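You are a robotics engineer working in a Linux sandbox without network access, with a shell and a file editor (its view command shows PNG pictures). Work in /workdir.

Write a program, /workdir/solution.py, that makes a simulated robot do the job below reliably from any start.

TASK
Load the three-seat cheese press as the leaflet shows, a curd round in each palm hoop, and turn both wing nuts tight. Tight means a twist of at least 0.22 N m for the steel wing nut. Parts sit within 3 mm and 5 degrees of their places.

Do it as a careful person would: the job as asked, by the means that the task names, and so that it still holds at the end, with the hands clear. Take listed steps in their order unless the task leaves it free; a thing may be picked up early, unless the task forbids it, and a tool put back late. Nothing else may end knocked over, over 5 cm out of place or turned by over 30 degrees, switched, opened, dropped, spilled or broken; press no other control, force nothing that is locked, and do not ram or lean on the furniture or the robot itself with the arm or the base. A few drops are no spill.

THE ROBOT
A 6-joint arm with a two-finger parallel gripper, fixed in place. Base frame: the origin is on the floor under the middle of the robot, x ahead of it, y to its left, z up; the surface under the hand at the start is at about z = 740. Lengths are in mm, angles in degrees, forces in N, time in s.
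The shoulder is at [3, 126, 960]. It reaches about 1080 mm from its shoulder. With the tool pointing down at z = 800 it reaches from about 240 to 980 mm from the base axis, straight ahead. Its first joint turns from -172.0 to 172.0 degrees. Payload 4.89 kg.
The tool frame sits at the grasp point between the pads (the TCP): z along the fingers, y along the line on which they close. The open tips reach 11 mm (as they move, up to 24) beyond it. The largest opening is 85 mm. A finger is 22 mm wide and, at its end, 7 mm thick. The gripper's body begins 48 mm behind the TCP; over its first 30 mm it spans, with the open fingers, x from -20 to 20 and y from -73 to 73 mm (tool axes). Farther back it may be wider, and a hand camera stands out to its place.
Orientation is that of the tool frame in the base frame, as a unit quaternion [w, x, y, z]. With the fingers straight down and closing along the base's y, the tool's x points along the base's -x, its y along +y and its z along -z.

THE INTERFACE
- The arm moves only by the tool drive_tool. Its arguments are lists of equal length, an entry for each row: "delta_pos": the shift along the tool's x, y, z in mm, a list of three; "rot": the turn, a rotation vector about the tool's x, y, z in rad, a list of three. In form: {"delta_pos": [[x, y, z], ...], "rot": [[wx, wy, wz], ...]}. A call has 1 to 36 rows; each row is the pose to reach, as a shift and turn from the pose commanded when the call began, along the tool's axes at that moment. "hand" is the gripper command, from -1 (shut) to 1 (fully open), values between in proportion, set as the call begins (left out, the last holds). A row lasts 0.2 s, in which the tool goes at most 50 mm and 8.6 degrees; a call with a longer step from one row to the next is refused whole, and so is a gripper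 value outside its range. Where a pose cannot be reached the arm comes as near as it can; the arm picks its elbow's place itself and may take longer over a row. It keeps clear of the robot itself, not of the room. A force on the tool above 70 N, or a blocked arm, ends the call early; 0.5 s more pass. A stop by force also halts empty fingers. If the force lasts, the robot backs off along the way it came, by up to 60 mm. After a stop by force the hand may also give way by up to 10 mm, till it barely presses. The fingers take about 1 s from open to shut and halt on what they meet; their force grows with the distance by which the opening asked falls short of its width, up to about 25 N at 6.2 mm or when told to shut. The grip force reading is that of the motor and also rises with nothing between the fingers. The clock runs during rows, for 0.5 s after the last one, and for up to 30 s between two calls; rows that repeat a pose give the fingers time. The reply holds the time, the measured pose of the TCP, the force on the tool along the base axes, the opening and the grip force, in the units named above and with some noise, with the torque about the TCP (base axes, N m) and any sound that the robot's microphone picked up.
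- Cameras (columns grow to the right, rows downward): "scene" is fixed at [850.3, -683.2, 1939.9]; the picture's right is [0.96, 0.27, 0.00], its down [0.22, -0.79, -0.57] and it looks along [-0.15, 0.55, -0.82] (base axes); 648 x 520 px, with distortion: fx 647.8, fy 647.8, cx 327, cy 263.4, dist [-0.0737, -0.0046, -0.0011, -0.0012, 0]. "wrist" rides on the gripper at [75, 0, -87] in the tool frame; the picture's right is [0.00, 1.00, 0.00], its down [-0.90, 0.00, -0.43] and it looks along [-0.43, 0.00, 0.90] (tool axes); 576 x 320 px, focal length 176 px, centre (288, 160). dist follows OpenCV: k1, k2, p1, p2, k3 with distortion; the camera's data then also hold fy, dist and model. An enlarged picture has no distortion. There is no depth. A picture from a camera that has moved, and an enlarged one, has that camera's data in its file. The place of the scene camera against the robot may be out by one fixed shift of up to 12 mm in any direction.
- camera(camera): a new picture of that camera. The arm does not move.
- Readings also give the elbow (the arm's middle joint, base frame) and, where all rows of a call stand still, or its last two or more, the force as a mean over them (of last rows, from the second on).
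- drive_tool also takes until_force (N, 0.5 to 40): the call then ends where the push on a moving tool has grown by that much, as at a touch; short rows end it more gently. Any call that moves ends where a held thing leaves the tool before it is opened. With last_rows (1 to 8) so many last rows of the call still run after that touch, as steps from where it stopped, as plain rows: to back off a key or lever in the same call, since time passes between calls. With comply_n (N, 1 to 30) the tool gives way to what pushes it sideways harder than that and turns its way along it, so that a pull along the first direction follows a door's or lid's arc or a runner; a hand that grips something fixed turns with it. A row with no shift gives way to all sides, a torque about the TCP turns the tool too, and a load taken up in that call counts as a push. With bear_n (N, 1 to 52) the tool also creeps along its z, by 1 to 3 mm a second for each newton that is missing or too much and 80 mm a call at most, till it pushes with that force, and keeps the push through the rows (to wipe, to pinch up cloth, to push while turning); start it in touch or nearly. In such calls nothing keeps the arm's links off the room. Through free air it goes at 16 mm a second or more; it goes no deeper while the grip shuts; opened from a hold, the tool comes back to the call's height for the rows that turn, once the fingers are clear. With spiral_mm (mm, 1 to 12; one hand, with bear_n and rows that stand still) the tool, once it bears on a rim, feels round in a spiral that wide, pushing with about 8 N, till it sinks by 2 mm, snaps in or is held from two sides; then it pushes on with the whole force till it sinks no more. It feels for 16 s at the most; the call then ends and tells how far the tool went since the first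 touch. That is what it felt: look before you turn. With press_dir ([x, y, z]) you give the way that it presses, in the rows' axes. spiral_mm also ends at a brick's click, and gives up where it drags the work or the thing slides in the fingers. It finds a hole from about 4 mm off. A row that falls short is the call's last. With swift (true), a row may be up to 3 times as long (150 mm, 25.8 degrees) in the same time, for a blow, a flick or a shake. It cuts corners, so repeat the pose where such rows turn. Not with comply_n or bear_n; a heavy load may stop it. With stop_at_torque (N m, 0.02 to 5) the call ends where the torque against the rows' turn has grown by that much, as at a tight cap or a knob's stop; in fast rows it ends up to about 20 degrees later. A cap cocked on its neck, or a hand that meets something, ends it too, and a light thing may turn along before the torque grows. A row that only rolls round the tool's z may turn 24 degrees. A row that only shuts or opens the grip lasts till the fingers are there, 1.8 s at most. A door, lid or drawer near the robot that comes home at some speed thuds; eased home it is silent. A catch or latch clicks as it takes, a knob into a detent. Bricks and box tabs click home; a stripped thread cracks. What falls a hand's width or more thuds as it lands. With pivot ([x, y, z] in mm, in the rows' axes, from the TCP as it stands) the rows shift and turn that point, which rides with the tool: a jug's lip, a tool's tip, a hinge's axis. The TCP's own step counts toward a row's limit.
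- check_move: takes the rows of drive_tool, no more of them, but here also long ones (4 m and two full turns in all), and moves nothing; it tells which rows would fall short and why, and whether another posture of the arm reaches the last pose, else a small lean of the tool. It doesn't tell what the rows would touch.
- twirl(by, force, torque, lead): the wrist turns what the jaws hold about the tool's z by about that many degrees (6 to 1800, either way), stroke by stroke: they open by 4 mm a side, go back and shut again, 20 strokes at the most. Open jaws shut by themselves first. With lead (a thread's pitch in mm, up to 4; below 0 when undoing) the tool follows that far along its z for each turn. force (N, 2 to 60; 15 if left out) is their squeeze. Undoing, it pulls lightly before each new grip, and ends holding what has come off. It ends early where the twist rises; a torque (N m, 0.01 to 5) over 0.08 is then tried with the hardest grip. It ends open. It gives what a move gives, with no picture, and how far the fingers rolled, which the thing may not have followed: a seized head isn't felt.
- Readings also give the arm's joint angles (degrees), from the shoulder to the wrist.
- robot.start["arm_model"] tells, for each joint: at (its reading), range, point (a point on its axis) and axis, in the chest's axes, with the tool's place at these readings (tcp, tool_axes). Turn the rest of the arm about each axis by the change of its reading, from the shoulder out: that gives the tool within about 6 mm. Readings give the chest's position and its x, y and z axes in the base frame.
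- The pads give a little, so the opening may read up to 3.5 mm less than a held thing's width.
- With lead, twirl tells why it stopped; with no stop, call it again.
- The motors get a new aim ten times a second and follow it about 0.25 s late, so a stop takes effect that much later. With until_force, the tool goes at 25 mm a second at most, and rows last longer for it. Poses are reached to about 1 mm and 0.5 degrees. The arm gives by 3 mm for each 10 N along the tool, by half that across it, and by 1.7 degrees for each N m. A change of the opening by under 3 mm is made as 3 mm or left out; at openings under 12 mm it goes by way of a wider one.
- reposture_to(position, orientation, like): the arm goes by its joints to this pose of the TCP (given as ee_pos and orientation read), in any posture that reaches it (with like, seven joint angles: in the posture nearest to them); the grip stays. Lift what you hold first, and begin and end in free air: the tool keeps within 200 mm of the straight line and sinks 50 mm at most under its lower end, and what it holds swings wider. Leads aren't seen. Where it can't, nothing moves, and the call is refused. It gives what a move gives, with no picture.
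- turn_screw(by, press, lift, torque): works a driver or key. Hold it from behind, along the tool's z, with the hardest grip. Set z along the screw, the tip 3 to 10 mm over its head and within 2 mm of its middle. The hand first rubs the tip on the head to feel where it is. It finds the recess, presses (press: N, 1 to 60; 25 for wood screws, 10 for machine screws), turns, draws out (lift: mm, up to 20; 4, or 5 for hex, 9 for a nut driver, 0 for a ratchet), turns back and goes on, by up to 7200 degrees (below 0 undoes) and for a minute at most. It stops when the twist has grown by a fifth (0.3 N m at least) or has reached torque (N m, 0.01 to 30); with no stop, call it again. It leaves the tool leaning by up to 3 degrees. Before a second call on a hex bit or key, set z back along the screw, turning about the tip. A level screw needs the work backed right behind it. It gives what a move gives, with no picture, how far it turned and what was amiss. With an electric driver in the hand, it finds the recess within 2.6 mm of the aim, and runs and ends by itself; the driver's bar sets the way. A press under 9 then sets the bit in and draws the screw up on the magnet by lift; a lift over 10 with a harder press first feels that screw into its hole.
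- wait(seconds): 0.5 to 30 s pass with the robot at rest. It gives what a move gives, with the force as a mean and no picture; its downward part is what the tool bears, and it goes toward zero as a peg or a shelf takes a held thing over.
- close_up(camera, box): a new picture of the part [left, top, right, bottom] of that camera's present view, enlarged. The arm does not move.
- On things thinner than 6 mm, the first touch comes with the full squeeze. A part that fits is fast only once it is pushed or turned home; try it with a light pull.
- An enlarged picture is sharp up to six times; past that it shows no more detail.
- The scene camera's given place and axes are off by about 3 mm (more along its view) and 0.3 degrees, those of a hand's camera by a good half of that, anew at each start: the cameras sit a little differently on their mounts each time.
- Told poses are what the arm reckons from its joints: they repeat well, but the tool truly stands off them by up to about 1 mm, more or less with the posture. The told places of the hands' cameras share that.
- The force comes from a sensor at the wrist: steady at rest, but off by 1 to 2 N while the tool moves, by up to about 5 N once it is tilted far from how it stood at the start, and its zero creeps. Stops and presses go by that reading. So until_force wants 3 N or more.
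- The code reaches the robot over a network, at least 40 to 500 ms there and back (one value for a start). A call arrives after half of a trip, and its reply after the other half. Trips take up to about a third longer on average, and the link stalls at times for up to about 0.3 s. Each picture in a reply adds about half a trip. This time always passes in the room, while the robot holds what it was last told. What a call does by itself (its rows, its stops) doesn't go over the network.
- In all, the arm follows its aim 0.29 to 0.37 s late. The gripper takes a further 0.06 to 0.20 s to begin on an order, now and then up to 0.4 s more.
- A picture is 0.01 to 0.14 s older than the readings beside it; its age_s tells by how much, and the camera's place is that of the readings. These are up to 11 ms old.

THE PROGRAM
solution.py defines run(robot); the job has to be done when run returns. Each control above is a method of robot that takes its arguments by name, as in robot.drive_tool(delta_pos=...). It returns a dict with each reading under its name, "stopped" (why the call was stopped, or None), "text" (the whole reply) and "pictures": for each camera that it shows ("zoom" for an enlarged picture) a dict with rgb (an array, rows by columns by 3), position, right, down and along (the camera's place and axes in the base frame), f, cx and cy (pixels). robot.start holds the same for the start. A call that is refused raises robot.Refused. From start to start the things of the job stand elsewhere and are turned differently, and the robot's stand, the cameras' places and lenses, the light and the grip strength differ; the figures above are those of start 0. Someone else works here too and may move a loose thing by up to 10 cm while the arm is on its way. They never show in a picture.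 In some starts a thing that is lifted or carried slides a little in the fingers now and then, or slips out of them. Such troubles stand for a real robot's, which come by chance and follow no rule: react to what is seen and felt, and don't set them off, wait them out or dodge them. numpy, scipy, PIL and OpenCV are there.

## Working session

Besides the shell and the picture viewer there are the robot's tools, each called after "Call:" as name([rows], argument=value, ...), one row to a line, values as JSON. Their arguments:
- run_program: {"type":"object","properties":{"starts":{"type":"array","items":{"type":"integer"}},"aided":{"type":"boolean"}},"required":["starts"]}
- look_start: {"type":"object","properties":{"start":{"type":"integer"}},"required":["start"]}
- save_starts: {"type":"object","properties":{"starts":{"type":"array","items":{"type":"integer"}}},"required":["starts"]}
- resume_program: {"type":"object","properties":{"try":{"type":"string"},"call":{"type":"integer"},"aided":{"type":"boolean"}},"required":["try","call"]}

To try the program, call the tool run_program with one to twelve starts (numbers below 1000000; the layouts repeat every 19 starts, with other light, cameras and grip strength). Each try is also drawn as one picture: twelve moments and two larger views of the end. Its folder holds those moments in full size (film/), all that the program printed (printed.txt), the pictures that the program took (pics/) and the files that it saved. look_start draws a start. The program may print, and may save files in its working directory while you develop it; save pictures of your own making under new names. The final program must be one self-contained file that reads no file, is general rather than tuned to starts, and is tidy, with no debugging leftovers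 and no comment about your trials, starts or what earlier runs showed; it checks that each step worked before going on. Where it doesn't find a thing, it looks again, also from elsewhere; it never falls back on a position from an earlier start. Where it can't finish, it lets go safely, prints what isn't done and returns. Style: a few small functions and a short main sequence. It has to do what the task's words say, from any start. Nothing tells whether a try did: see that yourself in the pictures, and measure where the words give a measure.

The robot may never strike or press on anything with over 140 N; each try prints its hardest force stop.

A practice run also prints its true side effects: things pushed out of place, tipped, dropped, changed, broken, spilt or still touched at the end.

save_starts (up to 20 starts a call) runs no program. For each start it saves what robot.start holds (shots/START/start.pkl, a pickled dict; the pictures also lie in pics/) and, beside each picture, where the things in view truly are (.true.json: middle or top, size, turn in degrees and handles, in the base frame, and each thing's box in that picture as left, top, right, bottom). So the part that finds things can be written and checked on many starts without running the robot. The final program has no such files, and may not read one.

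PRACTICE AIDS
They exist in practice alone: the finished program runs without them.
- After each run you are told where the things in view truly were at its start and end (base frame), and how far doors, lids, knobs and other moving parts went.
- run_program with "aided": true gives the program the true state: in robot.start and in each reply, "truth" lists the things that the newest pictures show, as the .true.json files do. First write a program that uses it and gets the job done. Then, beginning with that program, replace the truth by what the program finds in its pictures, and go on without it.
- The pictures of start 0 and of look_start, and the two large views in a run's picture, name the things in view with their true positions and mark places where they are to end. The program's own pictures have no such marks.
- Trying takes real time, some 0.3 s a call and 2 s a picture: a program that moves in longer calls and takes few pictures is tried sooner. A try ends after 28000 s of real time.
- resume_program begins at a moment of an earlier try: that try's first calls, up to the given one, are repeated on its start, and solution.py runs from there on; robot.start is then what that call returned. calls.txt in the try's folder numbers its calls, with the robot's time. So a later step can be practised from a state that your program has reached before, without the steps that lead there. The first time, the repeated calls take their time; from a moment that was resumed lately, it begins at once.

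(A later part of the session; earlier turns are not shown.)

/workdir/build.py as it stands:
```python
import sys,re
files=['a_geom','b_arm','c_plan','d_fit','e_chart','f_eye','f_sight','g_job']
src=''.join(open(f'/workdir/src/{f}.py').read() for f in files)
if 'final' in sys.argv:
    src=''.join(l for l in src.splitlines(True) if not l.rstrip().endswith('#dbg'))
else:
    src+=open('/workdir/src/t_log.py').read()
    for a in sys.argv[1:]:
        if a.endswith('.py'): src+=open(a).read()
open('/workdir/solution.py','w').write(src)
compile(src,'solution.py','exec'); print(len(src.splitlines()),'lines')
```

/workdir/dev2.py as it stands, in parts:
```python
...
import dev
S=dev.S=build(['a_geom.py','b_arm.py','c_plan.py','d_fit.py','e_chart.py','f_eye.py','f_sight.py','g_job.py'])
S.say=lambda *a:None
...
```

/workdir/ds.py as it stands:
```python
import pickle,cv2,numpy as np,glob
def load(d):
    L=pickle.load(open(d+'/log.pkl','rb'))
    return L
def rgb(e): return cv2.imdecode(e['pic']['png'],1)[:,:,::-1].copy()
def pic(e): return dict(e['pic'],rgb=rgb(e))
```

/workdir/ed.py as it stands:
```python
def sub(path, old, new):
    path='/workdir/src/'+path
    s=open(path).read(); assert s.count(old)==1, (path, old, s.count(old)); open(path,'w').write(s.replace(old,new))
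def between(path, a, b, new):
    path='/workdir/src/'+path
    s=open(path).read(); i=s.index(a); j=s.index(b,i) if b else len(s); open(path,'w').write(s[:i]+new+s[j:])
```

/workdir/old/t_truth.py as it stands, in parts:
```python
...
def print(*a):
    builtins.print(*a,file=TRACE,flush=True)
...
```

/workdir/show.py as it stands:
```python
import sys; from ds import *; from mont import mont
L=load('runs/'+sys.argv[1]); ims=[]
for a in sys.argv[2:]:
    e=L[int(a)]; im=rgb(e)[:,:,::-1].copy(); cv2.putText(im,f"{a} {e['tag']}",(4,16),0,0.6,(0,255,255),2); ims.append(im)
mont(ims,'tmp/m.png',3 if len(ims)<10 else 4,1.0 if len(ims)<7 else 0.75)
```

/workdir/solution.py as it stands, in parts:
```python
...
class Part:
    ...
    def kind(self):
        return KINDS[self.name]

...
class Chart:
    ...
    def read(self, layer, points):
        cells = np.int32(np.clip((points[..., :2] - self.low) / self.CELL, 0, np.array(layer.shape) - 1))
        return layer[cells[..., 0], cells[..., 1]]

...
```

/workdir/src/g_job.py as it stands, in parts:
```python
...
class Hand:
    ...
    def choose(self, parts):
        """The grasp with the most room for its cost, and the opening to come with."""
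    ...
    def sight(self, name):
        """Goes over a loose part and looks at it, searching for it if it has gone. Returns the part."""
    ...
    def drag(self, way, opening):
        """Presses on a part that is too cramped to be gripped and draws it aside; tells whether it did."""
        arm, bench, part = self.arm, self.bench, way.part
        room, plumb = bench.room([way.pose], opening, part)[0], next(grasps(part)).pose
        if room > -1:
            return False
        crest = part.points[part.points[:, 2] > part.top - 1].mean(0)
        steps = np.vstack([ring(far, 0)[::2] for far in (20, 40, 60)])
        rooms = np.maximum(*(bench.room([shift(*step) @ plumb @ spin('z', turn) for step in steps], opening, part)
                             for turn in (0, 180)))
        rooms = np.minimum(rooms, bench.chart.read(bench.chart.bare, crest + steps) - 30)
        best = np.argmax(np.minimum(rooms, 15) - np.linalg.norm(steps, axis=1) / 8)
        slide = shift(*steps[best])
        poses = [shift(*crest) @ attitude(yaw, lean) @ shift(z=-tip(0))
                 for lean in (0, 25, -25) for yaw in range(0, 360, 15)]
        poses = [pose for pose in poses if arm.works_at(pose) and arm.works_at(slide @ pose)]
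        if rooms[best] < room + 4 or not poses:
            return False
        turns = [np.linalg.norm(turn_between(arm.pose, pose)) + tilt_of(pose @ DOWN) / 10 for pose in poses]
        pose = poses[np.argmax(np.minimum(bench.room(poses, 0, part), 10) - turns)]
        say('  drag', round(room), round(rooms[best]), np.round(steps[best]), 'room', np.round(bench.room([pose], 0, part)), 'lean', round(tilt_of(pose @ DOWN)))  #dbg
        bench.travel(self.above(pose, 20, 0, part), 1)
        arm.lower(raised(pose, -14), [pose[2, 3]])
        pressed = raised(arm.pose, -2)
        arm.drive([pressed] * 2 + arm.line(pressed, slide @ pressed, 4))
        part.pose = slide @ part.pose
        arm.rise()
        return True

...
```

```bash
cd /workdir && cat src/e_chart.py src/f_eye.py src/f_sight.py
```

```text
def odds(part, others):
    """A weight for a pose: less for an unusual tilt, and for one that floats or sinks into something."""
    tilt, points = tilt_of(part.pose), part.points
    others = [other for other in others if other.kind.slab >= part.kind.slab]    # the beam shoves small parts aside
    gap = min((other.gap(points).min() for other in others if apart(other.pose, part.pose) < 350), default=99)
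    leaning = min(abs(tilt - rest) for rest in (0, 90, 103, 120, 180)) > 0.01
    foot = points if leaning else at_height(part.middle, part.bottom)[:3, 3]
    borne = part.bottom < TABLE + 3 or gap < 3 and any(other.gap(foot).min() < 3 for other in others)
    weight = (0.85 if gap < 5 else 0.7) if leaning else 1.0 if round(tilt) in (0, part.kind.tilts[0]) else 0.9
    return weight * (1.0 if borne and gap > -5 else 0.6)


def ranked(name, results, others=None):
    """Scores and poses, best first; with the other parts given, weighted by their odds."""
    if others is not None:
        results = [(score * odds(Part(name, pose), others), pose) for score, pose in results]
    return sorted(results, key=lambda result: -result[0])


def recognise(views, name, poses, reach, others=()):
    """The best of the poses after sliding and fitting, as score and pose."""
    fitted = []
    for _, pose in ranked(name, match(views, name, poses, reach), others)[:4]:
        turn = 10 if KINDS[name].oblong or 1 < tilt_of(pose) < 179 else 0
        fitted.append(fit(views, name, pose, (5, 5, 0, 0, 0, turn)))
        if len(fitted) < 4 and name not in ('bed', 'board'):
            fitted.append(fit(views, name, pose, (5, 5, 5, 8, 8, turn), (4, 3, 2, 1.2)))
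    return ranked(name, match(views, name, fitted, 0, 1.2), others)[0]


class Chart:
    """The table from above, pieced together from the nearest views."""
    CELL = 3.0
    WARM = 0.22    # a cell this much redder than the table is something else

    def __init__(self, views):
        self.views, self.eye = views, views[0].eye
        spots = np.array([view.told[:2, 3] for view in views])
        self.low = spots.min(0) - 620
        self.cells = self.grid(*(np.arange(low, high, self.CELL) for low, high in zip(self.low, spots.max(0) + 620)))
        image = weights = 0.0
        for view, spot in zip(views, spots):
            pixels = view.project(self.cells)
            nearness = np.exp(-np.square((self.cells[..., :2] - spot) / 100).sum(2))
            weight = (view.sample(view.open, pixels) > 0.99) * nearness
            image, weights = image + view.sample(view.image, pixels) * weight[..., None], weights + weight
        self.seen = weights > 0
        image = np.float32(image / np.maximum(weights, 1e-300)[..., None])
        if self.eye.ground is None:
            blue = (image[..., 1] - image[..., 0])[self.seen]
            self.eye.ground = np.median(image[self.seen][blue > 0.5 * np.percentile(blue, 90)], 0)
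        self.colours = cv2.GaussianBlur(image, (0, 0), 0.7) - self.eye.ground
        self.warm = self.colours[..., 0] - self.colours[..., 1]

    @staticmethod
    def grid(xs, ys):
        return np.stack(np.meshgrid(xs, ys, [TABLE + 12], indexing='ij'), -1)[:, :, 0]

    def cover(self, outlines, margin):
        """The cells within a margin of convex outlines."""
        mask = np.ones(self.seen.shape, np.uint8)
        mask[0, 0] = 0
        for outline in outlines:
            corners = np.int32((outline[:, :2] - self.low) / self.CELL + 0.5)
            cv2.fillConvexPoly(mask, cv2.convexHull(corners[:, ::-1].copy()), 0)
        return self.depth(mask) <= margin

    def mark_bounds(self, parts):
        """Notes each cell's distance from the end of the bare table, and from what stands on it or behind it."""
        rims = cv2.morphologyEx(self.colours[..., 2], cv2.MORPH_TOPHAT, disc(3))
        other = (self.warm > self.WARM) | (rims > 0.15) | ~self.seen
        other &= ~self.cover([part.points for part in parts], 12)
        labels, _ = ndimage.label(other, np.ones((3, 3)))
        long = [k for k, (rows, columns) in enumerate(ndimage.find_objects(labels), 1)
                if np.hypot(rows.stop - rows.start, columns.stop - columns.start) * self.CELL > 110]
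        table, hub = self.eye.table[:, 0], self.eye.arm.hub[:2]
        other = np.isin(labels, long)
        behind = self.cover([hub + np.vstack([1.6 * (table - hub), 12 * (table - hub)])], 0)
        offsets = self.cells[..., :2] - hub
        radii, rays = np.linalg.norm(offsets, axis=2), np.int32(heading(offsets.T).T * 2 + 360)
        tall, top = other & behind & (radii > 420), self.cover([table], 0)
        self.leaflet = self.foot(tall & top & self.seen)
        # of a shiny thing, which mirrors the table, only the front rim may show
        beyond = radii - ndimage.minimum(np.where(tall, radii, np.inf), rays, range(721))[rays]
        tall |= (beyond > 0) & (beyond < 200)
        self.bare, self.clear = self.depth(top & ~other & ~tall), self.depth(~tall) - np.minimum(self.depth(tall), 30)

    def depth(self, mask):
        return cv2.distanceTransform(np.uint8(mask), cv2.DIST_L2, 5) * self.CELL

    def foot(self, mask):
        """The pose of the leaflet's foot, a straight edge of the largest thing in the mask, or None."""
        labels, count = ndimage.label(cv2.morphologyEx(np.uint8(mask), cv2.MORPH_OPEN, disc(8)))
        if not count:
            return None
        cells = self.cells[labels == np.bincount(labels[labels > 0]).argmax()]
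        yaws = heading(cells.mean(0) - self.eye.arm.hub) + np.arange(-45, 46)
        depths = cells @ np.array([spin('z', yaw)[:3, 0] for yaw in yaws]).T
        fronts = depths < depths.min(0) + 3 * self.CELL
        best = fronts.sum(0).argmax()
        edge = cells[fronts[:, best]]
        return shift(*edge.mean(0)[:2], TABLE) @ spin('z', yaws[best]) if 250 < len(edge) < 450 else None

    def read(self, layer, points):
        cells = np.int32(np.clip((points[..., :2] - self.low) / self.CELL, 0, np.array(layer.shape) - 1))
        return layer[cells[..., 0], cells[..., 1]]

    def gap(self, points):
        """Distance of points from the tall things, of which the leaflet leans away."""
        gap = self.read(self.clear, points)
        if self.leaflet is None:
            return gap
        x, y, z = np.moveaxis(moved(inverse(self.leaflet), points), -1, 0)
        return np.where((np.abs(y) < 290) & (x < 135), np.maximum(gap, 0.45 * z - 0.89 * x - 8), gap)

    def peaks(self, name, parts):
        """Likely places of a part beside the known ones, each with its yaw."""
        kind = KINDS[name]
        heat = likeness(self.colours, name)
        if name == 'nut':
            light = np.uint8(np.clip(self.colours[..., 2] * 60 + 128, 0, 255))
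            heat = np.minimum(cv2.absdiff(light, cv2.medianBlur(light, 15)), 24) * np.clip(self.warm, 0.02, 0.2)
        free = self.seen & ~self.cover([part.points for part in parts], 0 if kind.slab else 5)
        if not kind.slab:
            free &= cv2.dilate(cv2.erode(np.uint8((self.warm > self.WARM) & free), disc(15)), disc(18)) == 0
        free &= self.depth(self.cover([self.eye.table[:, 0]], 0)) > 15
        size = (kind.half[0] + kind.round + 20) // self.CELL
        span, radius, responses = np.arange(-size, size + 1) * self.CELL, kind.round + kind.half[0] / 2, []
        for yaw in range(0, 180, 4) if kind.slab else (0,):
            local = np.abs(moved(spin('z', -yaw), self.grid(span, span)))[..., :2]
            out = (local - kind.half).max(2) if kind.slab else np.linalg.norm(local, axis=2) - radius
            inner, outer = out < 0, (out > 5) & (out < 15)
            kernel = np.float32(inner / inner.sum() - 0.7 * outer / outer.sum())
            responses.append(cv2.filter2D(np.float32(heat * free), -1, kernel))
        best, yaws = np.max(responses, 0), 4 * np.argmax(responses, 0)
        tops = np.argwhere((best == ndimage.maximum_filter(best, 25 if kind.slab else 9)) & (best > 0.02) & free)
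        tops = tops[np.argsort(-best[tuple(tops.T)])[:30 if name == 'nut' else kind.count + 5]]
        return [(self.cells[i, j], yaws[i, j]) for i, j in tops if self.facing(self.cells[i, j])]

    def facing(self, spot):
        """The nearest views that show a spot."""
        views = [view for view in self.views if view.sample(view.open, view.project(spot[None])).min() > 0.9]
        return sorted(views, key=lambda view: np.linalg.norm(view.told[:3, 3] - spot))[:3]


def disc(radius):
    return cv2.getStructuringElement(cv2.MORPH_ELLIPSE, (2 * radius + 1, 2 * radius + 1))

# ---------------------------------------------------------------- looking

def table_points(picture, joints=()):
    """Points of the blue table top that a picture shows, leaving out the robot's blue joint caps."""
    camera, centre = camera_pose(picture), (picture['cx'], picture['cy'])
    light = np.log(cv2.blur(picture['rgb'].astype(np.float32), (5, 5)) + 10)
    blue = light[..., 2] - light[..., 0]
    mask = np.uint8(blue > max(0.4 * np.percentile(blue, 90), 0.1))
    for joint in joints:
        joint = moved(inverse(camera), joint)
        scale = picture['f'] / max(joint[2], 200)
        cv2.circle(mask, np.int32(centre + scale * joint[:2]), int(200 * scale), 0, -1)
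    labels, _ = ndimage.label(cv2.morphologyEx(mask, cv2.MORPH_OPEN, np.ones((7, 7))))
    pixels = np.argwhere(labels == np.bincount(labels[labels > 0], minlength=2)[1:].argmax() + 1)[:, ::-1]
    rays = np.column_stack([(pixels - centre) / picture['f'], np.ones(len(pixels))]) @ camera[:3, :3].T
    return np.float32(camera[:2, 3] + rays[:, :2] * (TABLE - camera[2, 3]) / np.minimum(rays[:, 2:], -0.2))


class Eye:
    """The wrist camera, and the places from which it overlooks the table."""

    def __init__(self, arm):
        start = arm.robot.start
        self.arm, self.lens = arm, start['pictures']['wrist']
        self.mount, self.error, self.ground = inverse(arm.pose) @ camera_pose(self.lens), np.eye(4), None
        joints = np.add(start['chest position'], start['arm_model']['point'])
        seen = table_points(start['pictures']['scene'], joints), table_points(self.lens)
        self.table = cv2.convexHull(np.vstack(seen))

    def inside(self, pose):
        """How far a pose is inside the table's outline."""
        return cv2.pointPolygonTest(self.table, pose[:2, 3].tolist(), True)

    def picture(self, window):
        reply = self.arm.robot.close_up(camera='wrist', box=[int(round(edge)) for edge in window])
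        keep(self, reply)  #dbg
        return reply['pictures']['zoom']

    def zoom(self, points, margin):
        """A view of the points with a margin round them."""
        local = moved(inverse(self.arm.pose @ self.mount @ self.error), points)
        scale = self.lens['f'] / np.maximum(local[:, 2:], 20)
        pixels = local[:, :2] * scale + (self.lens['cx'], self.lens['cy'])
        size = np.array(self.lens['rgb'].shape[1::-1])
        low = np.clip((pixels - margin * scale).min(0), 0, size * 5 / 6)
        high = np.clip((pixels + margin * scale).max(0), low + size / 12, size)
        return View(self.picture([*low, *high]), self)

    def stations(self):
        """High poses well inside the table's outline, and so clear of the walls, by their bearing."""
        for swing in range(-140, 141, 2):
            for out in (570, 510, 630, 450, 690):
                spot = shift(*self.arm.hub[:2], TABLE + 410) @ spin('z', swing) @ shift(out)
                pose = spot @ attitude(-90, -8) @ shift(-40)
                if self.inside(spot) > 115 and self.arm.reaches(pose):
                    yield swing, pose
                    break

    def sweep(self, spacing=20):
        """Views of the whole table; each may show more of it, and so open up further stations."""
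        views, now = {}, self.arm.bearing(self.arm.pose)
        while True:
            options = []
            for swing, pose in self.stations():
                gap = min((abs(swing - done) for done in views), default=spacing)
                if gap > spacing / 2:
                    options.append((abs(gap - spacing) / 4 + abs(swing - now) / 10, swing, pose))
            if not options:
                break
            _, now, pose = min(options)
            self.arm.follow(self.arm.route(pose, pose[2, 3], 700), pose, opening=85)
            TAG[0] = 'survey'  #dbg
            picture = self.picture([140, 0, 500, 185])
            self.table = cv2.convexHull(np.vstack([self.table[:, 0], table_points(picture)]))
            views[now] = View(picture, self)
        if not views:
            raise Trouble('the table is not to be seen')
        return list(views.values())

    def align(self, bed):
        """Takes the camera's mounting error, and the bed's pose, from views all round the bed."""
        views = []
        for turn in (-150, -60, 30, 120):
            pose = at_height(shift(*bed.pose[:2, 3]), CRUISE) @ attitude(self.arm.bearing(bed.pose) + turn) @ shift(-20)
            self.arm.follow(self.arm.route(pose, CRUISE if views else self.arm.pose[2, 3], 900 if views else 600), pose)
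            TAG[0] = 'calib'  #dbg
            views.append(self.zoom(bed.points, 15))
        bed.pose = calibrate(self, views, bed.pose)


class Bench:
    """Finds the parts, keeps track of them, and moves the hand between them."""

    def __init__(self, arm):
        self.arm, self.eye, self.chart, self.parts = arm, Eye(arm), None, []
        self.doubts = []    # places where a part was thought to be and was not

    def named(self, name):
        return [part for part in self.parts if part.name == name]

    def beside(self, part):
        return [other for other in self.parts if other is not part]

    @property
    def bed(self):
        return self.named('bed')[0]

    def survey(self):
        """Finds the parts and the tall things round them; with parts missing, looks again from other places."""
        views = []
        for spacing in (20, 13, 9):
            views += self.eye.sweep(spacing)
            if not self.named('bed') and self.find(Chart(views), 'bed', 1):
                self.eye.align(self.bed)
            self.chart = Chart(views)
            for name, kind in KINDS.items():
                if self.named('bed') and len(self.named(name)) < kind.count:
                    self.find(self.chart, name, kind.count - len(self.named(name)), usual=spacing == 20)
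            missing = [name for name, kind in KINDS.items() if len(self.named(name)) < kind.count and name != 'board']
            if not missing:
                self.chart.mark_bounds(self.parts)
                return
        raise Trouble('not to be found: ' + ', '.join(missing))

    def find(self, chart, name, count, usual=True, least=0.33):
        """Adds up to so many further parts of a kind; tells whether there was one."""
        tilts = KINDS[name].tilts[:1 if usual else None]
        tries = [(spot, rests(name, tilts, yaws=yaw + np.arange(-3, 4, 1.5) if KINDS[name].slab else None), 14)
                 for spot, yaw in chart.peaks(name, self.parts)]
        supports = [part for part in self.parts if part.kind.slab and not KINDS[name].slab]
        for support in self.named('board') * (name == 'curd') if usual else supports:
            tiles = box(*(np.arange(-200, 201, 50),) * 2, (0,)) + support.middle[:3, 3]
            poses = rests(name, tilts, (support.top - TABLE,)) + rests(name, (20,))
            tries += [(spot, poses, 25) for spot in tiles[support.gap(tiles) < 35] if chart.facing(spot)]
        coarse = []
        for spot, poses, reach in tries:
            results = match(chart.facing(spot), name, [shift(*spot[:2]) @ pose for pose in poses], reach)
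            coarse += [(score, pose, spot) for score, pose in ranked(name, results, self.parts)[:1]]
        fine = []
        for _, pose, spot in ranked(name, coarse)[:count + 4]:
            score, pose = recognise(chart.facing(spot), name, [pose], 2, self.parts)
            fine.append((score * 0.75 ** sum(map(Part(name, pose).overlaps, self.doubts)), pose))
        known = len(self.parts)
        for score, pose in ranked(name, fine):
            part = Part(name, pose)
            if score > least and len(self.parts) < known + count and not any(map(part.overlaps, self.named(name))):
                say('  found', name, round(score, 2), np.round(pose[:3, 3], 1), round(tilt_of(pose)))  #dbg
                self.parts.append(part)
        return len(self.parts) > known

    def search(self, part):
        """Looks for a part that is not where it was: round that place first, then all over the table."""
        say('  search', part.name, np.round(part.pose[:3, 3]))  #dbg
        views = []
        for turn in (-45, 45):
            self.hover(part.middle, self.arm.bearing(part.pose) + turn, TABLE + 270, 85)
            TAG[0] = 'search ' + part.name  #dbg
            views.append(self.eye.zoom(part.points, 150))
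        self.parts.remove(part)
        if not (self.find(Chart(views), part.name, 1, False, 0.45) or
                any(self.find(Chart(self.eye.sweep(spacing)), part.name, 1, False) for spacing in (18, 11))):
            raise Trouble(f'a {part.name} is lost')
        self.doubts.append(part)

    def look(self, part, reach):
        """Refines a loose part's pose from where the hand is; tells whether it is there."""
        TAG[0] = 'far ' + part.name  #dbg
        view, middle, others = self.eye.zoom(part.points, reach + 10), part.middle, self.beside(part)
        levels = [0] + [other.top - TABLE for other in others
                        if other.kind.slab and other.gap(at_height(middle, TABLE)[:3, 3]) < reach]
        yaws = heading(middle[:, 0]) + np.arange(-6, 7) if part.kind.slab else None
        poses = [shift(*middle[:2, 3]) @ pose for pose in rests(part.name, part.kind.tilts, levels, yaws)]
        score, pose = recognise([view], part.name, poses + [part.pose], reach, others)
        say('  look', part.name, round(score, 2), np.round(pose[:3, 3], 1), 'tilt', round(tilt_of(pose)), 'moved', round(apart(pose, part.pose), 1), truth_error(Part(part.name, pose)))  #dbg
        there = score > 0.4 and not any(map(Part(part.name, pose).overlaps, others))
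        if there:
            part.pose = pose
        return there

    def shows(self, part):
        """Tells whether a part is seen where it is thought to be."""
        TAG[0] = 'under ' + part.name  #dbg
        score, _ = match([self.eye.zoom(part.points, 12)], part.name, [part.pose], 2.4, 1.2)[0]
        say('  shows', part.name, round(score, 2))  #dbg
        return score > 0.38

    def look_at_bed(self, reach):
        """Refines the bed's pose from high up, and moves what is loaded along with it; tells whether it is there."""
        bed, loaded = self.bed, [part for part in self.parts if part.loaded]
        TAG[0] = 'over bed'  #dbg
        view, pose = self.eye.zoom(bed.points, reach + 12), bed.pose
        if self.arm.held:
            view.hide(self.arm.carried().points)
        if reach:
            turned = [pose @ spin('z', turn) for turn in np.arange(-30, 31, 1.5)]
            _, pose = ranked('bed', match([view], 'bed', turned, reach, 3))[0]
        else:
            for part in loaded:
                view.hide(part.points)
        pose = fit([view], 'bed', pose, (4, 4, 0, 0, 0, 2), (7, 5, 3), marks=False)
        score, pose = match([view], 'bed', [fit([view], 'bed', pose, (2, 2, 0, 0, 0, 1), (2, 1.2))], 0)[0]
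        say('  bed', round(score, 2), np.round((inverse(bed.pose) @ pose)[:2, 3], 1), round(heading((inverse(bed.pose) @ pose)[:, 0]), 2), truth_error(Part('bed', pose)))  #dbg
        if score > 0.42:
            change = pose @ inverse(bed.pose)
            for part in loaded + [bed]:
                part.pose = change @ part.pose
        return score > 0.42

    def find_bed(self):
        """Goes high over the bed and takes its pose afresh."""
        self.arm.rise()
        for turn in (90, 0):
            across = heading(self.bed.pose[:, 0]) + turn
            across += 180 * (np.cos(np.radians(across - self.arm.bearing(self.bed.pose))) < 0)
            self.hover(self.bed.pose, across, TABLE + 280)
            if self.look_at_bed(0) or self.look_at_bed(120):
                return
        raise Trouble('the bed is not to be seen')

    def look_in_hand(self):
        """Corrects the held part's place in the fingers, where they leave enough of it in view."""
        part, hold = self.arm.held
        if part.kind.oblong:
            return
        TAG[0] = 'held ' + part.name  #dbg
        view, tool, play = self.eye.zoom(self.arm.carried().points, 10), self.arm.pose, (2, 0.5, 3, 0.5, 1.5, 0)
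        poses = [fit([view], part.name, tool @ shift(z=slid) @ hold, play, axes=tool) for slid in (0, 5)]
        score, pose = ranked(part.name, match([view], part.name, poses, 0, 1.2))[0]
        slid = (inverse(tool) @ Part(part.name, pose).middle - Part(part.name, hold).middle)[:3, 3]
        say('  held', part.name, round(score, 2), np.round(slid, 1), round(tilt_of(pose), 1), truth_error(Part(part.name, pose)))  #dbg
        if score < (0.6 if part.name == 'curd' else 0.3):
            raise Mishap(f'the {part.name} is not in the fingers as it was')
        self.arm.held = part, shift(slid[0], 0, slid[2]) @ hold

    def seated(self, name, pose):
        """The pose of a part that is seen to sit at its place, or None. Of a curd, only the top face shows."""
        TAG[0] = 'done ' + name  #dbg
        view, name = self.eye.zoom(Part(name, pose).points, 12), name.replace('curd', 'face')
        turns = range(0, 180, 6) if name == 'nut' else (0,)
        _, seen = ranked(name, match([view], name, [pose @ spin('z', turn) for turn in turns], 2.4, 1.2))[0]
        seen = fit([view], name, seen, (2, 2, 0, 0, 0, 10 * (name == 'nut')), (2, 1.2))
        score, _ = match([view], name, [seen], 0, 1.2)[0]
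        free = fit([view], name, seen, (2, 2, 3, 3, 3, 3))  #dbg
        say('  seated', name, round(score, 2), np.round((seen - pose)[:2, 3], 1), round(heading((inverse(pose) @ seen)[:, 0]), 1), 'free', np.round((free - pose)[:3, 3], 1), round(tilt_of(free), 1), truth_error(Part(name, seen)))  #dbg
        return seen if score > 0.38 and apart(seen, pose) < 4.5 else None

    def room(self, poses, opening, target=None, hold=None):
        """For each pose, the least distance from the hand, and the target if held, to anything else."""
        fingers, body = hand_points(opening)
        load = [] if hold is None else [Part(target.name, hold).shell]
        points = np.array([moved(pose, np.vstack([body, fingers, *load])) for pose in poses])
        links = np.array([self.arm.links(pose) for pose in poses])
        gaps = [part.gap(points[:, :len(body)] if part is target else points) for part in self.parts]
        gaps += [part.gap(links) - 10 for part in self.parts]
        gaps += [(points - self.arm.STAND).max(2), points[:, :len(body), 2] - TABLE + 5]
        known = np.hstack(gaps).min(1)
        overhead = np.maximum(self.chart.gap(links), links[..., 2] - TABLE - 190)
        charted = np.hstack([self.chart.gap(points), overhead]).min(1)
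        # the parts still count where the chart leaves no room
        return np.minimum(known + 1.5 * np.minimum(charted, 0), charted)

    def plan(self, pose, opening=0, height=CRUISE):
        """The cost and the route with the most room; a load is carried no higher than it has to be."""
        arm, (part, hold) = self.arm, self.arm.held or (None, None)
        heights = [height]
        if part and height <= CRUISE:
            hang = max(end[2, 3] - Part(part.name, end @ hold).bottom for end in (arm.pose, pose))
            heights = [TABLE + hang + over for over in (30, 58, 100, 155)]
        options = []
        for level, height in enumerate(heights):
            for detour, reach in enumerate((900, 680, 560, 450)):
                route = arm.route(pose, height, reach)
                lack = np.maximum(14 - self.room(route[::2], max(arm.opening, opening), part, hold), 0)
                beyond = not all(map(arm.reaches, route[::4]))
                options.append((lack @ lack + 1e4 * beyond + 8 * level + detour, route))
                if not lack.any():
                    break
        return min(options, key=lambda option: option[0])

    def travel(self, pose, opening=0, height=CRUISE):
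        cost, route = self.plan(pose, opening, height)
        say('  travel cost', round(cost), 'height', round(route[0][2, 3] - TABLE))  #dbg
        self.arm.follow(route, pose, 34 if self.arm.held else 42, opening)

    def hover(self, pose, yaw, height=CRUISE, opening=0):
        """Brings the hand over a pose, or as near as its reach and the tall things allow."""
        arm, outward = self.arm, self.arm.bearing(pose)
        over = shift(*pose[:2, 3], height) @ spin('z', outward)
        options = [arm.within(arm.posture(over @ shift(ahead) @ attitude(turn)))
                   for ahead in sorted(range(-240, 121, 40), key=abs) for turn in (yaw - outward, 0)]
        options = [option for option in options if arm.reaches(option)]
        merits = np.minimum(self.room(options, opening or arm.opening), 15)
        self.travel(options[np.argmax(merits)], opening, height)
```

```bash
cd /workdir && python - <<E
from ds import *
L=load('runs/041_start218')
for i,e in enumerate(L): print(i,e['tag'],end='; ')
E
python show.py 041_start218 10 11 12 13
```

```text
0 survey; 1 survey; 2 survey; 3 survey; 4 survey; 5 survey; 6 calib; 7 calib; 8 calib; 9 calib; 10 far nut; 11 far nut; 12 search nut; 13 search nut; 14 survey; 15 survey; 16 survey; 17 survey; 18 survey; 19 survey; 20 survey; 21 survey; 22 survey; 23 survey; 24 survey; 25 survey; 26 survey; 27 survey; 28 survey; 29 survey; 30 survey; 
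```

View /workdir/tmp/m.png

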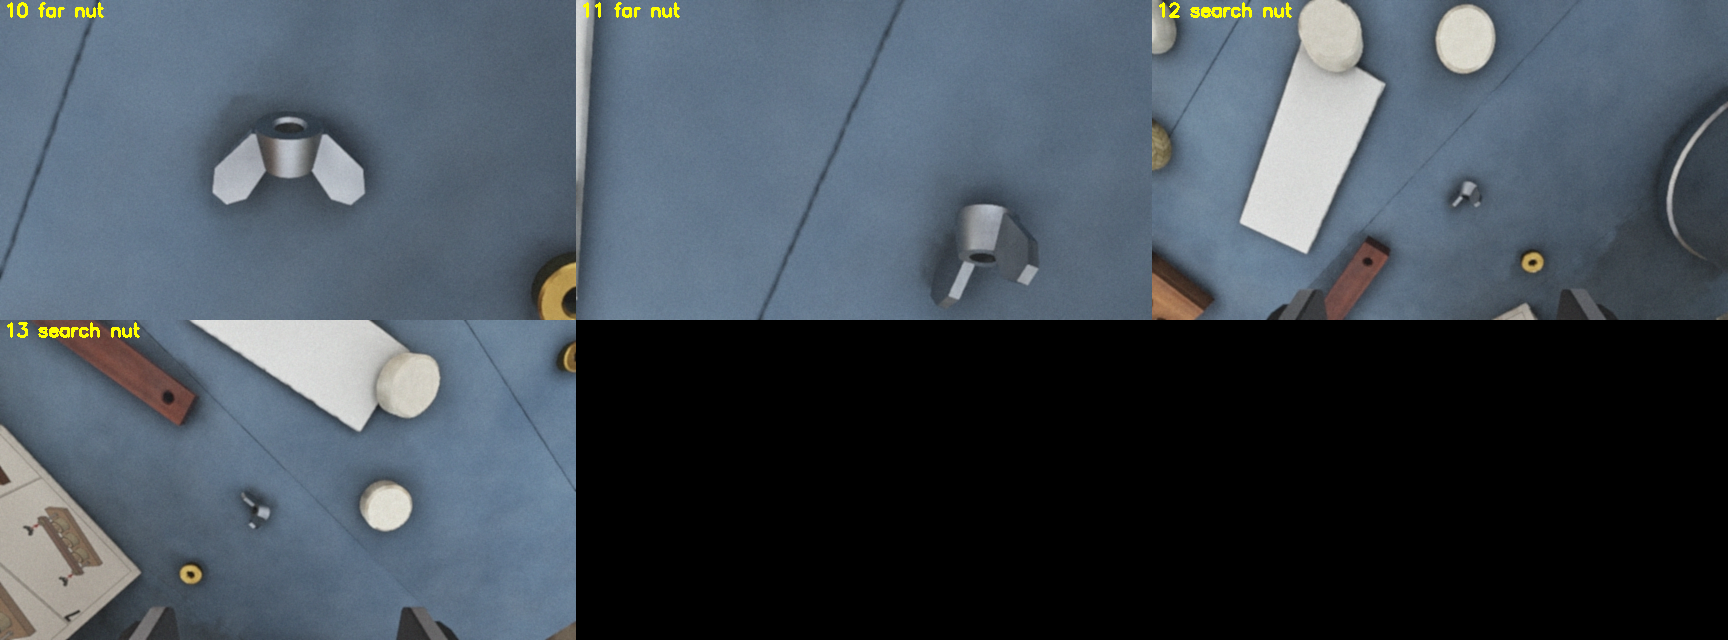

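```bash
cd /workdir && for r in 033 034 035 036 037 038; do echo == $r; grep -h 'grasp nut' runs/${r}_*/trace.txt | sed 's/.*room \(-\?[0-9]*\).*/\1/' | sort -n | head -12 | tr '\n' ' '; echo; grep -h 'grasp nut' runs/${r}_*/trace.txt | wc -l; done; grep -h 'look nut' runs/03[3-8]_*/trace.txt | sed 's/.*ttilt \([0-9]*\).*/\1/' | sort -n | uniq -c; cat storm.py stage_beam.py
```

```text
== 033
3 3 6 7 8 10 10 10 10 10 11 11 
120
== 034
4 5 8 8 8 8 10 11 11 12 12 12 
113
== 035

0
== 036

0
== 037
7 7 7 7 7 7 8 8 8 8 8 8 
136
== 038
-14 -14 -14 -14 -14 -13 -13 -13 -13 -13 -13 -13 
204
      1   look nut 0.36 [ 630.5 -431.3  740. ] tilt 0 moved 28.7 
      1   look nut 0.55 [547.7 307.5 750.2] tilt 103 moved 0.6 
      1   look nut 0.56 [511.8 532.9 750.2] tilt 103 moved 0.8 
      1   look nut 0.56 [662.  270.1 749.5] tilt 103 moved 0.2 
      1   look nut 0.57 [424.  543.7 750.2] tilt 103 moved 0.8 
      1   look nut 0.57 [470.9 539.6 750.2] tilt 103 moved 0.3 
      1   look nut 0.57 [598.9 -24.4 750.2] tilt 103 moved 1.2 
      1   look nut 0.58 [374.9 -75.6 750.2] tilt 103 moved 1.3 
      1   look nut 0.58 [406.6 469.2 750.2] tilt 103 moved 1.2 
      1   look nut 0.59 [377.2 -77.1 750.2] tilt 103 moved 1.7 
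      1   look nut 0.59 [630.1  -7.  750.2] tilt 103 moved 1.2 
      1   look nut 0.59 [631.7  -6.7 750.2] tilt 103 moved 1.7 
      1   look nut 0.6 [557.7 300.9 750.2] tilt 103 moved 0.9 
      1   look nut 0.6 [607.  196.9 750.2] tilt 103 moved 0.2 
      1   look nut 0.61 [ 13.  378.9 750.2] tilt 103 moved 0.6 
      1   look nut 0.61 [367.1 284.2 750.2] tilt 103 moved 0.9 
      1   look nut 0.61 [476.2 425.2 750.2] tilt 103 moved 0.5 
      1   look nut 0.61 [600.  -24.8 750.2] tilt 103 moved 0.9 
      1   look nut 0.61 [699.1 371.  750.2] tilt 103 moved 1.6 
      1   look nut 0.62 [426.6 596.  750.2] tilt 103 moved 1.1 
      1   look nut 0.62 [582.8 497.6 750.2] tilt 103 moved 0.9 
      1   look nut 0.64 [369.1 253.7 750.2] tilt 103 moved 1.4 
      1   look nut 0.65 [-213.5  351.5  750.2] tilt 103 moved 0.7 
      1   look nut 0.65 [386.9 239.3 750.2] tilt 103 moved 0.4 
      1   look nut 0.66 [441.1 489.4 740. ] tilt 0 moved 5.1 
      1   look nut 0.69 [378.6 -75.5 740. ] tilt 0 moved 1.7 
      1   look nut 0.69 [632.   22.8 740. ] tilt 0 moved 2.2 
      1   look nut 0.7 [448.4  -4.1 740. ] tilt 0 moved 1.8 
      1   look nut 0.71 [470.5 540.2 740. ] tilt 0 moved 2.6 
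      1   look nut 0.71 [579.2 371.1 740. ] tilt 0 moved 2.5 
      1   look nut 0.72 [ 618.  -454.2  740. ] tilt 0 moved 1.1 
      1   look nut 0.72 [529.3 299.5 740. ] tilt 0 moved 0.8 
      1   look nut 0.73 [374.1 -73.1 740. ] tilt 0 moved 0.5 
      1   look nut 0.73 [453.4 596.1 740. ] tilt 0 moved 0.2 
      1   look nut 0.74 [ 405.3 -159.9  740. ] tilt 0 moved 18.6 
      1   look nut 0.74 [ 617.2 -453.9  740. ] tilt 0 moved 2.8 
      1   look nut 0.74 [422.6 513.7 740. ] tilt 0 moved 2.1 
      1   look nut 0.74 [493.2 433.1 740. ] tilt 0 moved 11.2 
      1   look nut 0.74 [609.5 498.8 740. ] tilt 0 moved 1.0 
      1   look nut 0.75 [104.1 377.6 740. ] tilt 0 moved 0.9 
      1   look nut 0.75 [493.4 433.1 740. ] tilt 0 moved 0.2 
      1   look nut 0.75 [629.9 271.4 740. ] tilt 0 moved 0.3 
      1   look nut 0.76 [386.8 206.6 740. ] tilt 0 moved 0.6 
      1   look nut 0.76 [630.7  22.6 740. ] tilt 0 moved 2.9 
      1   look nut 0.78 [398.4 251.  740. ] tilt 0 moved 0.7 
      1   look nut 0.79 [ 405.  -159.8  740. ] tilt 0 moved 0.3 
      1   look nut 0.79 [ 628.1 -428.1  740. ] tilt 0 moved 0.2 
      1   look nut 0.79 [395.1 285.4 740. ] tilt 0 moved 1.0 
      1   look nut 0.79 [598.5 269.5 740. ] tilt 0 moved 1.3 
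      1   look nut 0.8 [637.7 168.8 740. ] tilt 0 moved 0.5 
      1   look nut 0.83 [228.7 435.6 740. ] tilt 0 moved 0.8 
      1   look nut 0.84 [-213.7  409.1  740. ] tilt 0 moved 0.3 
      1   look nut 0.92 [256.8 462.8 750.2] tilt 103 moved 0.4 
      1   look nut 0.92 [597.9 240.9 750.2] tilt 103 moved 1.9 
      1   look nut 0.93 [369.3 -26.3 750.2] tilt 103 moved 0.5 
      1   look nut 0.93 [447.5 -33.5 750.2] tilt 103 moved 1.0 
      1   look nut 0.95 [442.2 -52.4 750.2] tilt 103 moved 1.1 
      1   look nut 0.97 [369.9 -26.7 750.2] tilt 103 moved 1.8 
     94 0
    158 103

_follow = Arm.follow
_state = {'count': {}, 'slot': None, 'rng': None}
def follow(self, route, pose, step=42.0, opening=0):
    rng, slot = _state['rng'], _state['slot']
    if self.held and _state['count'].get(slot, 0) < 2 and rng.random() < 0.5:
        rows = []
        drive, self.drive = self.drive, lambda poses, **o: rows.extend(poses)
        _follow(self, route, pose, step, opening)
        self.drive = drive
        k = int(1 + rng.exponential(7)) if rng.random() < 0.75 else rng.integers(1, len(rows))
        if k < len(rows):
            _state['count'][slot] = _state['count'].get(slot, 0) + 1
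            lean = nudge([0, 0, 0, *rng.normal(0, 1.5 if self.held[0].name == 'beam' else 7, 2), 0])
            self.drive(rows[:k] + self.line(rows[k - 1], rows[k - 1] @ lean))
            say('  DROPPED', self.held[0].name, np.round(self.carried().pose[:3, 3]))
            with suppress(Exception):
                self.note(self.robot.drive_tool(delta_pos=[[0, 0, 0]] * 2, rot=[[0, 0, 0]] * 2, hand=min(self.opening + 14, 85) / 42.5 - 1))
            self.let_go()
            self.go(rows[k - 1])
            self.note(self.robot.wait(seconds=1))
            raise Mishap('dropped for practice')
    _follow(self, route, pose, step, opening)
Arm.follow = follow

def run(robot):
    np.set_printoptions(suppress=True)
    _state['rng'] = np.random.default_rng(int(robot.start['pictures']['wrist']['rgb'].sum()))
    bench = Bench(Arm(robot)); press = Press(bench)
    global print
    print = lambda *a: None if 'practice' in str(a) else builtins.print(*a)
    try:
        bench.survey()
        for slot in SLOTS:
            _state['slot'] = slot
            press.load(slot)
        print('loaded; drops', sum(_state['count'].values()))
    except (Trouble, Mishap) as trouble:
        print('Stopped', trouble, slot, 'drops', sum(_state['count'].values()))
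    finally:
        dump()

def run(robot):
    np.set_printoptions(suppress=True)
    bench = Bench(Arm(robot)); press = Press(bench); arm, hand = bench.arm, press.hand
    try:
        bench.survey()
        for gap, turn in ((3, 0), (8, 0), (11, 0), (8, 3)):
            for _ in range(6):
                try:
                    hand.fetch('beam')
                    press.go_beside(SLOTS[9])
                    now = inverse(bench.bed.pose) @ arm.carried().pose
                    goal = bench.bed.pose @ shift(0, np.sign(now[1, 3]) * (71 + gap), 29) @ spin('z', turn + 180 * (now[0, 0] < 0))
                    arm.go(goal @ inverse(arm.held[1]))
                    arm.let_go(); arm.grip(42); arm.note(robot.wait(seconds=1)); arm.rise()
                    say('  DROPPED', gap)
                    break
                except Mishap as mishap:
                    print('mishap', mishap); say('  MISHAP', mishap); hand.recover()
        hand.fetch('beam'); hand.set_aside()
        print('beam fetched')
    except (Trouble, Mishap) as trouble:
        print('Stopped', trouble)
    finally:
        dump()
```

```bash
cd /workdir && cp -r src old/src_v11 && python - <<E
from ed import *
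sub('g_job.py', """        for _ in range(6):
            way, opening = self.choose([self.sight(name)])
            if way.part.kind.oblong and self.drag(way, opening):""", """        for attempt in range(6):
            way, opening = self.choose([self.sight(name)])
            if attempt < 3 and way.part.kind.oblong and self.drag(way, opening):""")
E
python build.py stage_beam.py && python -c "import ast;ast.parse(open('solution.py').read())"
```

```text
1610 lines
```

Call:
run_program(starts=[110,102], aided=true)

```text
start 110: the program ran to its end; ended at 243 s after 100 calls; force stops 0; side effects: none; picture: runs/042_start110/film.png
truly, at the start (base frame, mm): three-seat press bed middle [558.0, 299.0, 805.0], turned -44.0 degrees; plaited palm hoop middle [701.0, -89.0, 762.0], turned 124.0 degrees; fresh curd round middle [355.0, 432.0, 765.0], turned 65.0 degrees; beech follower middle [773.0, 179.0, 758.0], turned -128.0 degrees; plaited palm hoop middle [567.0, 112.0, 762.0], turned 81.0 degrees; fresh curd round middle [348.0, 721.0, 755.0], turned -170.0 degrees; beech follower middle [827.0, 120.0, 758.0], turned -58.0 degrees; plaited palm hoop middle [631.0, 20.0, 762.0], turned 42.0 degrees; fresh curd round middle [431.0, 213.0, 755.0], turned 26.0 degrees; beech follower middle [965.0, 260.0, 758.0], turned 138.0 degrees; dark press beam middle [628.0, 363.0, 750.0], turned -46.0 degrees; brass collar middle [469.0, 646.0, 746.0], turned -15.0 degrees; brass collar middle [615.0, 480.0, 746.0], turned 18.0 degrees; steel wing nut middle [523.0, 527.0, 747.0], turned 69.0 degrees; steel wing nut middle [378.0, 278.0, 747.0], turned 65.0 degrees; white draining board middle [294.0, 484.0, 745.0], turned -48.0 degrees
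truly, at the end (base frame, mm): three-seat press bed middle [558.0, 299.0, 805.0], turned -44.0 degrees; plaited palm hoop middle [701.0, -89.0, 762.0], turned 124.0 degrees; fresh curd round middle [355.0, 432.0, 765.0], turned 65.0 degrees; beech follower middle [773.0, 179.0, 758.0], turned -128.0 degrees; plaited palm hoop middle [567.0, 112.0, 762.0], turned 81.0 degrees; beech follower middle [827.0, 120.0, 758.0], turned -58.0 degrees; plaited palm hoop middle [631.0, 20.0, 762.0], turned 42.0 degrees; fresh curd round middle [431.0, 213.0, 755.0], turned 26.0 degrees; beech follower middle [965.0, 260.0, 758.0], turned 138.0 degrees; dark press beam middle [661.0, 370.0, 750.0], turned -29.0 degrees; brass collar middle [469.0, 646.0, 746.0], turned -15.0 degrees; brass collar middle [615.0, 480.0, 746.0], turned 18.0 degrees; steel wing nut middle [523.0, 528.0, 747.0], turned 69.0 degrees; steel wing nut middle [378.0, 278.0, 747.0], turned 65.0 degrees; press leaflet middle [817.0, 515.0, 873.0], turned -37.0 degrees; white draining board middle [294.0, 484.0, 745.0], turned -48.0 degrees
beam fetched

start 102: the program ran to its end; ended at 249 s after 102 calls; force stops 0; side effects: none; picture: runs/042_start102/film.png
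truly, at the start (base frame, mm): three-seat press bed middle [514.0, -328.0, 805.0], turned -89.0 degrees; plaited palm hoop middle [325.0, -369.0, 762.0], turned 128.0 degrees; fresh curd round middle [493.0, -30.0, 765.0], turned -149.0 degrees; beech follower middle [361.0, -699.0, 758.0], turned 66.0 degrees; plaited palm hoop middle [636.0, -592.0, 762.0], turned 151.0 degrees; fresh curd round middle [691.0, -95.0, 755.0], turned -6.0 degrees; beech follower middle [565.0, -832.0, 758.0], turned -178.0 degrees; plaited palm hoop middle [532.0, -604.0, 762.0], turned 146.0 degrees; fresh curd round middle [293.0, -42.0, 755.0], turned -94.0 degrees; beech follower middle [583.0, -746.0, 758.0], turned -137.0 degrees; dark press beam middle [660.0, -363.0, 750.0], turned -82.0 degrees; brass collar middle [407.0, -340.0, 746.0], turned 80.0 degrees; brass collar middle [360.0, -94.0, 746.0], turned 161.0 degrees; steel wing nut middle [357.0, -28.0, 747.0], turned -82.0 degrees; steel wing nut middle [608.0, -16.0, 747.0], turned 135.0 degrees
truly, at the end (base frame, mm): three-seat press bed middle [512.0, -328.0, 805.0], turned -89.0 degrees; plaited palm hoop middle [325.0, -369.0, 762.0], turned 128.0 degrees; fresh curd round middle [493.0, -30.0, 765.0], turned -149.0 degrees; beech follower middle [361.0, -699.0, 758.0], turned 66.0 degrees; plaited palm hoop middle [636.0, -592.0, 762.0], turned 151.0 degrees; fresh curd round middle [691.0, -95.0, 755.0], turned -6.0 degrees; beech follower middle [565.0, -832.0, 758.0], turned -178.0 degrees; plaited palm hoop middle [532.0, -604.0, 762.0], turned 146.0 degrees; fresh curd round middle [293.0, -42.0, 755.0], turned -94.0 degrees; beech follower middle [583.0, -746.0, 758.0], turned -137.0 degrees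; dark press beam middle [644.0, -297.0, 750.0], turned -90.0 degrees; brass collar middle [407.0, -340.0, 746.0], turned 80.0 degrees; brass collar middle [360.0, -94.0, 746.0], turned 161.0 degrees; steel wing nut middle [357.0, -28.0, 747.0], turned -82.0 degrees; steel wing nut middle [608.0, -16.0, 747.0], turned 135.0 degrees; press leaflet middle [829.0, -370.0, 873.0], turned -91.0 degrees
mishap the fingers met something beside a beam
mishap the fingers met something beside a beam
beam fetched
```

```bash
cd /workdir && for s in 110 102; do echo == $s; grep -v '^    \|travel cost\|found' runs/042_start$s/trace.txt | cut -c1-200 | tail -60; done; grep -n 'attempt' src/g_job.py
```

```text
== 110
  grasp beam [629. 365. 768.] merit 4.6 room 8 slant 0 roll 112 opening 40
  look beam 0.75 [628.8 364.2 740. ] tilt 0 moved 1.1 ERR [0.8 1.2 0. ] ttilt 0 dyaw 0
  grasp beam [629. 364. 768.] merit 5.1 room 7 slant 0 roll 112 opening 40
  DROPPED 3
  grasp beam [611. 353. 797.] merit 6.1 room 7 slant 0 roll 115 opening 48
  look beam 0.77 [611.9 353.7 740. ] tilt 0 moved 1.2 ERR [0.9 1.7 0. ] ttilt 0 dyaw 0
  grasp beam [613. 355. 768.] merit -40.5 room -10 slant 0 roll 115 opening 40
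  drag -10 17 [32. 24.  0.] room [8.] lean 0
  grasp beam [644. 377. 768.] merit 9.0 room 15 slant 0 roll 114 opening 48
  look beam 0.28 [646.5 365.3 756. ] tilt 90 moved 12.1 ERR [11.2 -4.3  6. ] ttilt 0 dyaw 5
  search beam [644. 377. 740.]
  grasp beam [644. 377. 768.] merit 8.9 room 15 slant 0 roll 103 opening 48
  look beam 0.77 [643.8 376.6 740. ] tilt 0 moved 0.4 ERR [0.8 0.6 0. ] ttilt 0 dyaw 0
  grasp beam [644. 377. 768.] merit 9.1 room 15 slant 0 roll 103 opening 48
  DROPPED 8
  grasp beam [614. 357. 797.] merit 6.3 room 7 slant 0 roll 115 opening 48
  look beam 0.76 [617.4 360.4 740. ] tilt 0 moved 5.0 ERR [0.4 0.4 0. ] ttilt 0 dyaw 0
  grasp beam [619. 362. 768.] merit -6.2 room -1 slant 0 roll 116 opening 40
  drag -1 14 [19.  6.  0.] room [17.] lean 0
  grasp beam [636. 367. 768.] merit 9.0 room 10 slant 0 roll 116 opening 48
  look beam 0.78 [635.7 366.9 740. ] tilt 0 moved 0.8 ERR [1.7 0.9 0. ] ttilt 0 dyaw 0
  grasp beam [636. 367. 768.] merit 8.9 room 10 slant 0 roll 113 opening 48
  DROPPED 11
  grasp beam [616. 360. 798.] merit 6.7 room 8 slant 0 roll 115 opening 48
  look beam 0.76 [615.6 360.8 740. ] tilt 0 moved 0.8 ERR [0.6 0.8 0. ] ttilt 0 dyaw 0
  grasp beam [617. 362. 768.] merit -10.0 room -2 slant 0 roll 115 opening 40
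  drag -2 14 [16. 12.  0.] room [16.] lean 0
  grasp beam [632. 373. 768.] merit 9.0 room 11 slant 0 roll 114 opening 48
  look beam 0.76 [629.9 371.4 740. ] tilt 0 moved 2.2 ERR [ 0.9  1.4 -0. ] ttilt 0 dyaw -1
  grasp beam [630. 371. 768.] merit 7.5 room 8 slant 0 roll 109 opening 48
  DROPPED 8
  grasp beam [614. 357. 797.] merit 6.6 room 8 slant 0 roll 118 opening 48
  look beam 0.76 [616.2 359.3 740. ] tilt 0 moved 2.7 ERR [1.2 1.3 0. ] ttilt 0 dyaw 0
  grasp beam [618. 361. 768.] merit -13.7 room -3 slant 0 roll 117 opening 40
  drag -3 14 [16. 12.  0.] room [15.] lean 0
  grasp beam [632. 371. 768.] merit 8.7 room 11 slant 0 roll -64 opening 48
  look beam 0.78 [630.9 371.  740. ] tilt 0 moved 1.5 ERR [-0.1  1.  -0. ] ttilt 0 dyaw 0
  grasp beam [631. 371. 768.] merit 8.5 room 9 slant 0 roll -61 opening 48
  aside [661. 371. 740.] tilt 0 merit 0
== 102
  grasp beam [ 661. -363.  768.] merit 8.4 room 29 slant 0 roll -40 opening 48
  look beam 0.79 [ 660.4 -362.5  740. ] tilt 0 moved 0.9 ERR [0.4 0.5 0. ] ttilt 0 dyaw 0
  grasp beam [ 660. -363.  768.] merit 9.7 room 30 slant 0 roll -40 opening 48
  DROPPED 3
  grasp beam [ 588. -327.  796.] merit 5.9 room 6 slant 0 roll -45 opening 48
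  look beam 0.81 [ 590.6 -328.3  740. ] tilt 0 moved 2.6 ERR [ 0.6 -0.3  0. ] ttilt 0 dyaw 1
  grasp beam [ 593. -328.  768.] merit -34.9 room -9 slant 0 roll -44 opening 40
  drag -9 19 [40.  0.  0.] room [9.] lean 0
  grasp beam [ 631. -328.  768.] merit 9.6 room 15 slant 0 roll -46 opening 48
  look beam 0.78 [ 629.3 -327.9  740. ] tilt 0 moved 1.3 ERR [ 0.3 -0.9  0. ] ttilt 0 dyaw 0
  grasp beam [ 629. -328.  768.] merit 9.6 room 15 slant 0 roll -44 opening 48
  DROPPED 8
  grasp beam [ 593. -327.  796.] merit 6.2 room 7 slant 0 roll -45 opening 48
  look beam 0.8 [ 593.3 -326.6  740. ] tilt 0 moved 0.9 ERR [ 0.3 -0.6  0. ] ttilt 0 dyaw 0
  grasp beam [ 595. -327.  768.] merit -23.2 room -6 slant 0 roll -45 opening 40
  drag -6 22 [40.  0.  0.] room [12.] lean 0
  grasp beam [ 633. -327.  768.] merit 8.1 room 18 slant 0 roll 132 opening 48
  look beam 0.8 [ 632.8 -327.   740. ] tilt 0 moved 0.6 ERR [ 0.8 -1.   0. ] ttilt 0 dyaw 0
  grasp beam [ 633. -327.  768.] merit 8.8 room 17 slant 0 roll 139 opening 48
  DROPPED 11
  grasp beam [ 595. -328.  797.] merit 6.4 room 7 slant 0 roll 135 opening 48
  look beam 0.8 [ 598.8 -327.9  740. ] tilt 0 moved 3.5 ERR [ 0.8 -0.9  0. ] ttilt 0 dyaw 0
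  grasp beam [ 601. -328.  768.] merit -4.6 room -1 slant 0 roll -41 opening 40
  MISHAP the fingers met something beside a beam
  grasp beam [ 601. -328.  768.] merit -5.4 room -1 slant 0 roll 139 opening 40
  look beam 0.8 [ 598.7 -327.5  740. ] tilt 0 moved 0.4 ERR [ 0.7 -0.5  0. ] ttilt 0 dyaw 0
  grasp beam [ 601. -327.  768.] merit -4.8 room -1 slant 0 roll 139 opening 40
  MISHAP the fingers met something beside a beam
  grasp beam [ 601. -327.  768.] merit -7.7 room -1 slant 0 roll -41 opening 40
  look beam 0.8 [ 598.7 -327.   740. ] tilt 0 moved 0.5 ERR [ 0.7 -0.  -0. ] ttilt 0 dyaw 0
  grasp beam [ 601. -327.  768.] merit -7.1 room -1 slant 0 roll -41 opening 40
  DROPPED 8
  grasp beam [ 592. -328.  798.] merit 7.4 room 8 slant 0 roll -42 opening 48
  look beam 0.79 [ 594.6 -327.9  740. ] tilt 0 moved 2.1 ERR [0.6 0.1 0. ] ttilt 0 dyaw 1
  grasp beam [ 597. -328.  768.] merit -20.9 room -5 slant 0 roll -41 opening 40
  drag -5 13 [20.  0.  0.] room [13.] lean 0
  grasp beam [ 615. -328.  768.] merit 8.5 room 9 slant 0 roll -42 opening 48
  look beam 0.79 [ 613.7 -327.6  740. ] tilt 0 moved 0.9 ERR [ 0.7 -0.6 -0. ] ttilt 0 dyaw 0
  grasp beam [ 614. -328.  768.] merit 7.2 room 8 slant 0 roll -38 opening 48
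  aside [ 644. -298.  740.] tilt 0 merit 0
173:        for attempt in range(6):
175:            if attempt < 3 and way.part.kind.oblong and self.drag(way, opening):
```

```bash
cd /workdir && python - <<E
from ed import *
sub('g_job.py', "        if room > -1:\n", "        if room > 1:\n")
from ds import *
L=load('runs/042_start110')
for i,e in enumerate(L): print(i,e['tag'],end='; ')
E
python show.py 042_start110 12 13 14 15 16 17
```

```text
0 survey; 1 survey; 2 survey; 3 survey; 4 survey; 5 survey; 6 calib; 7 calib; 8 calib; 9 calib; 10 far beam; 11 far beam; 12 far beam; 13 search beam; 14 search beam; 15 far beam; 16 far beam; 17 far beam; 18 far beam; 19 far beam; 20 far beam; 21 far beam; 
```

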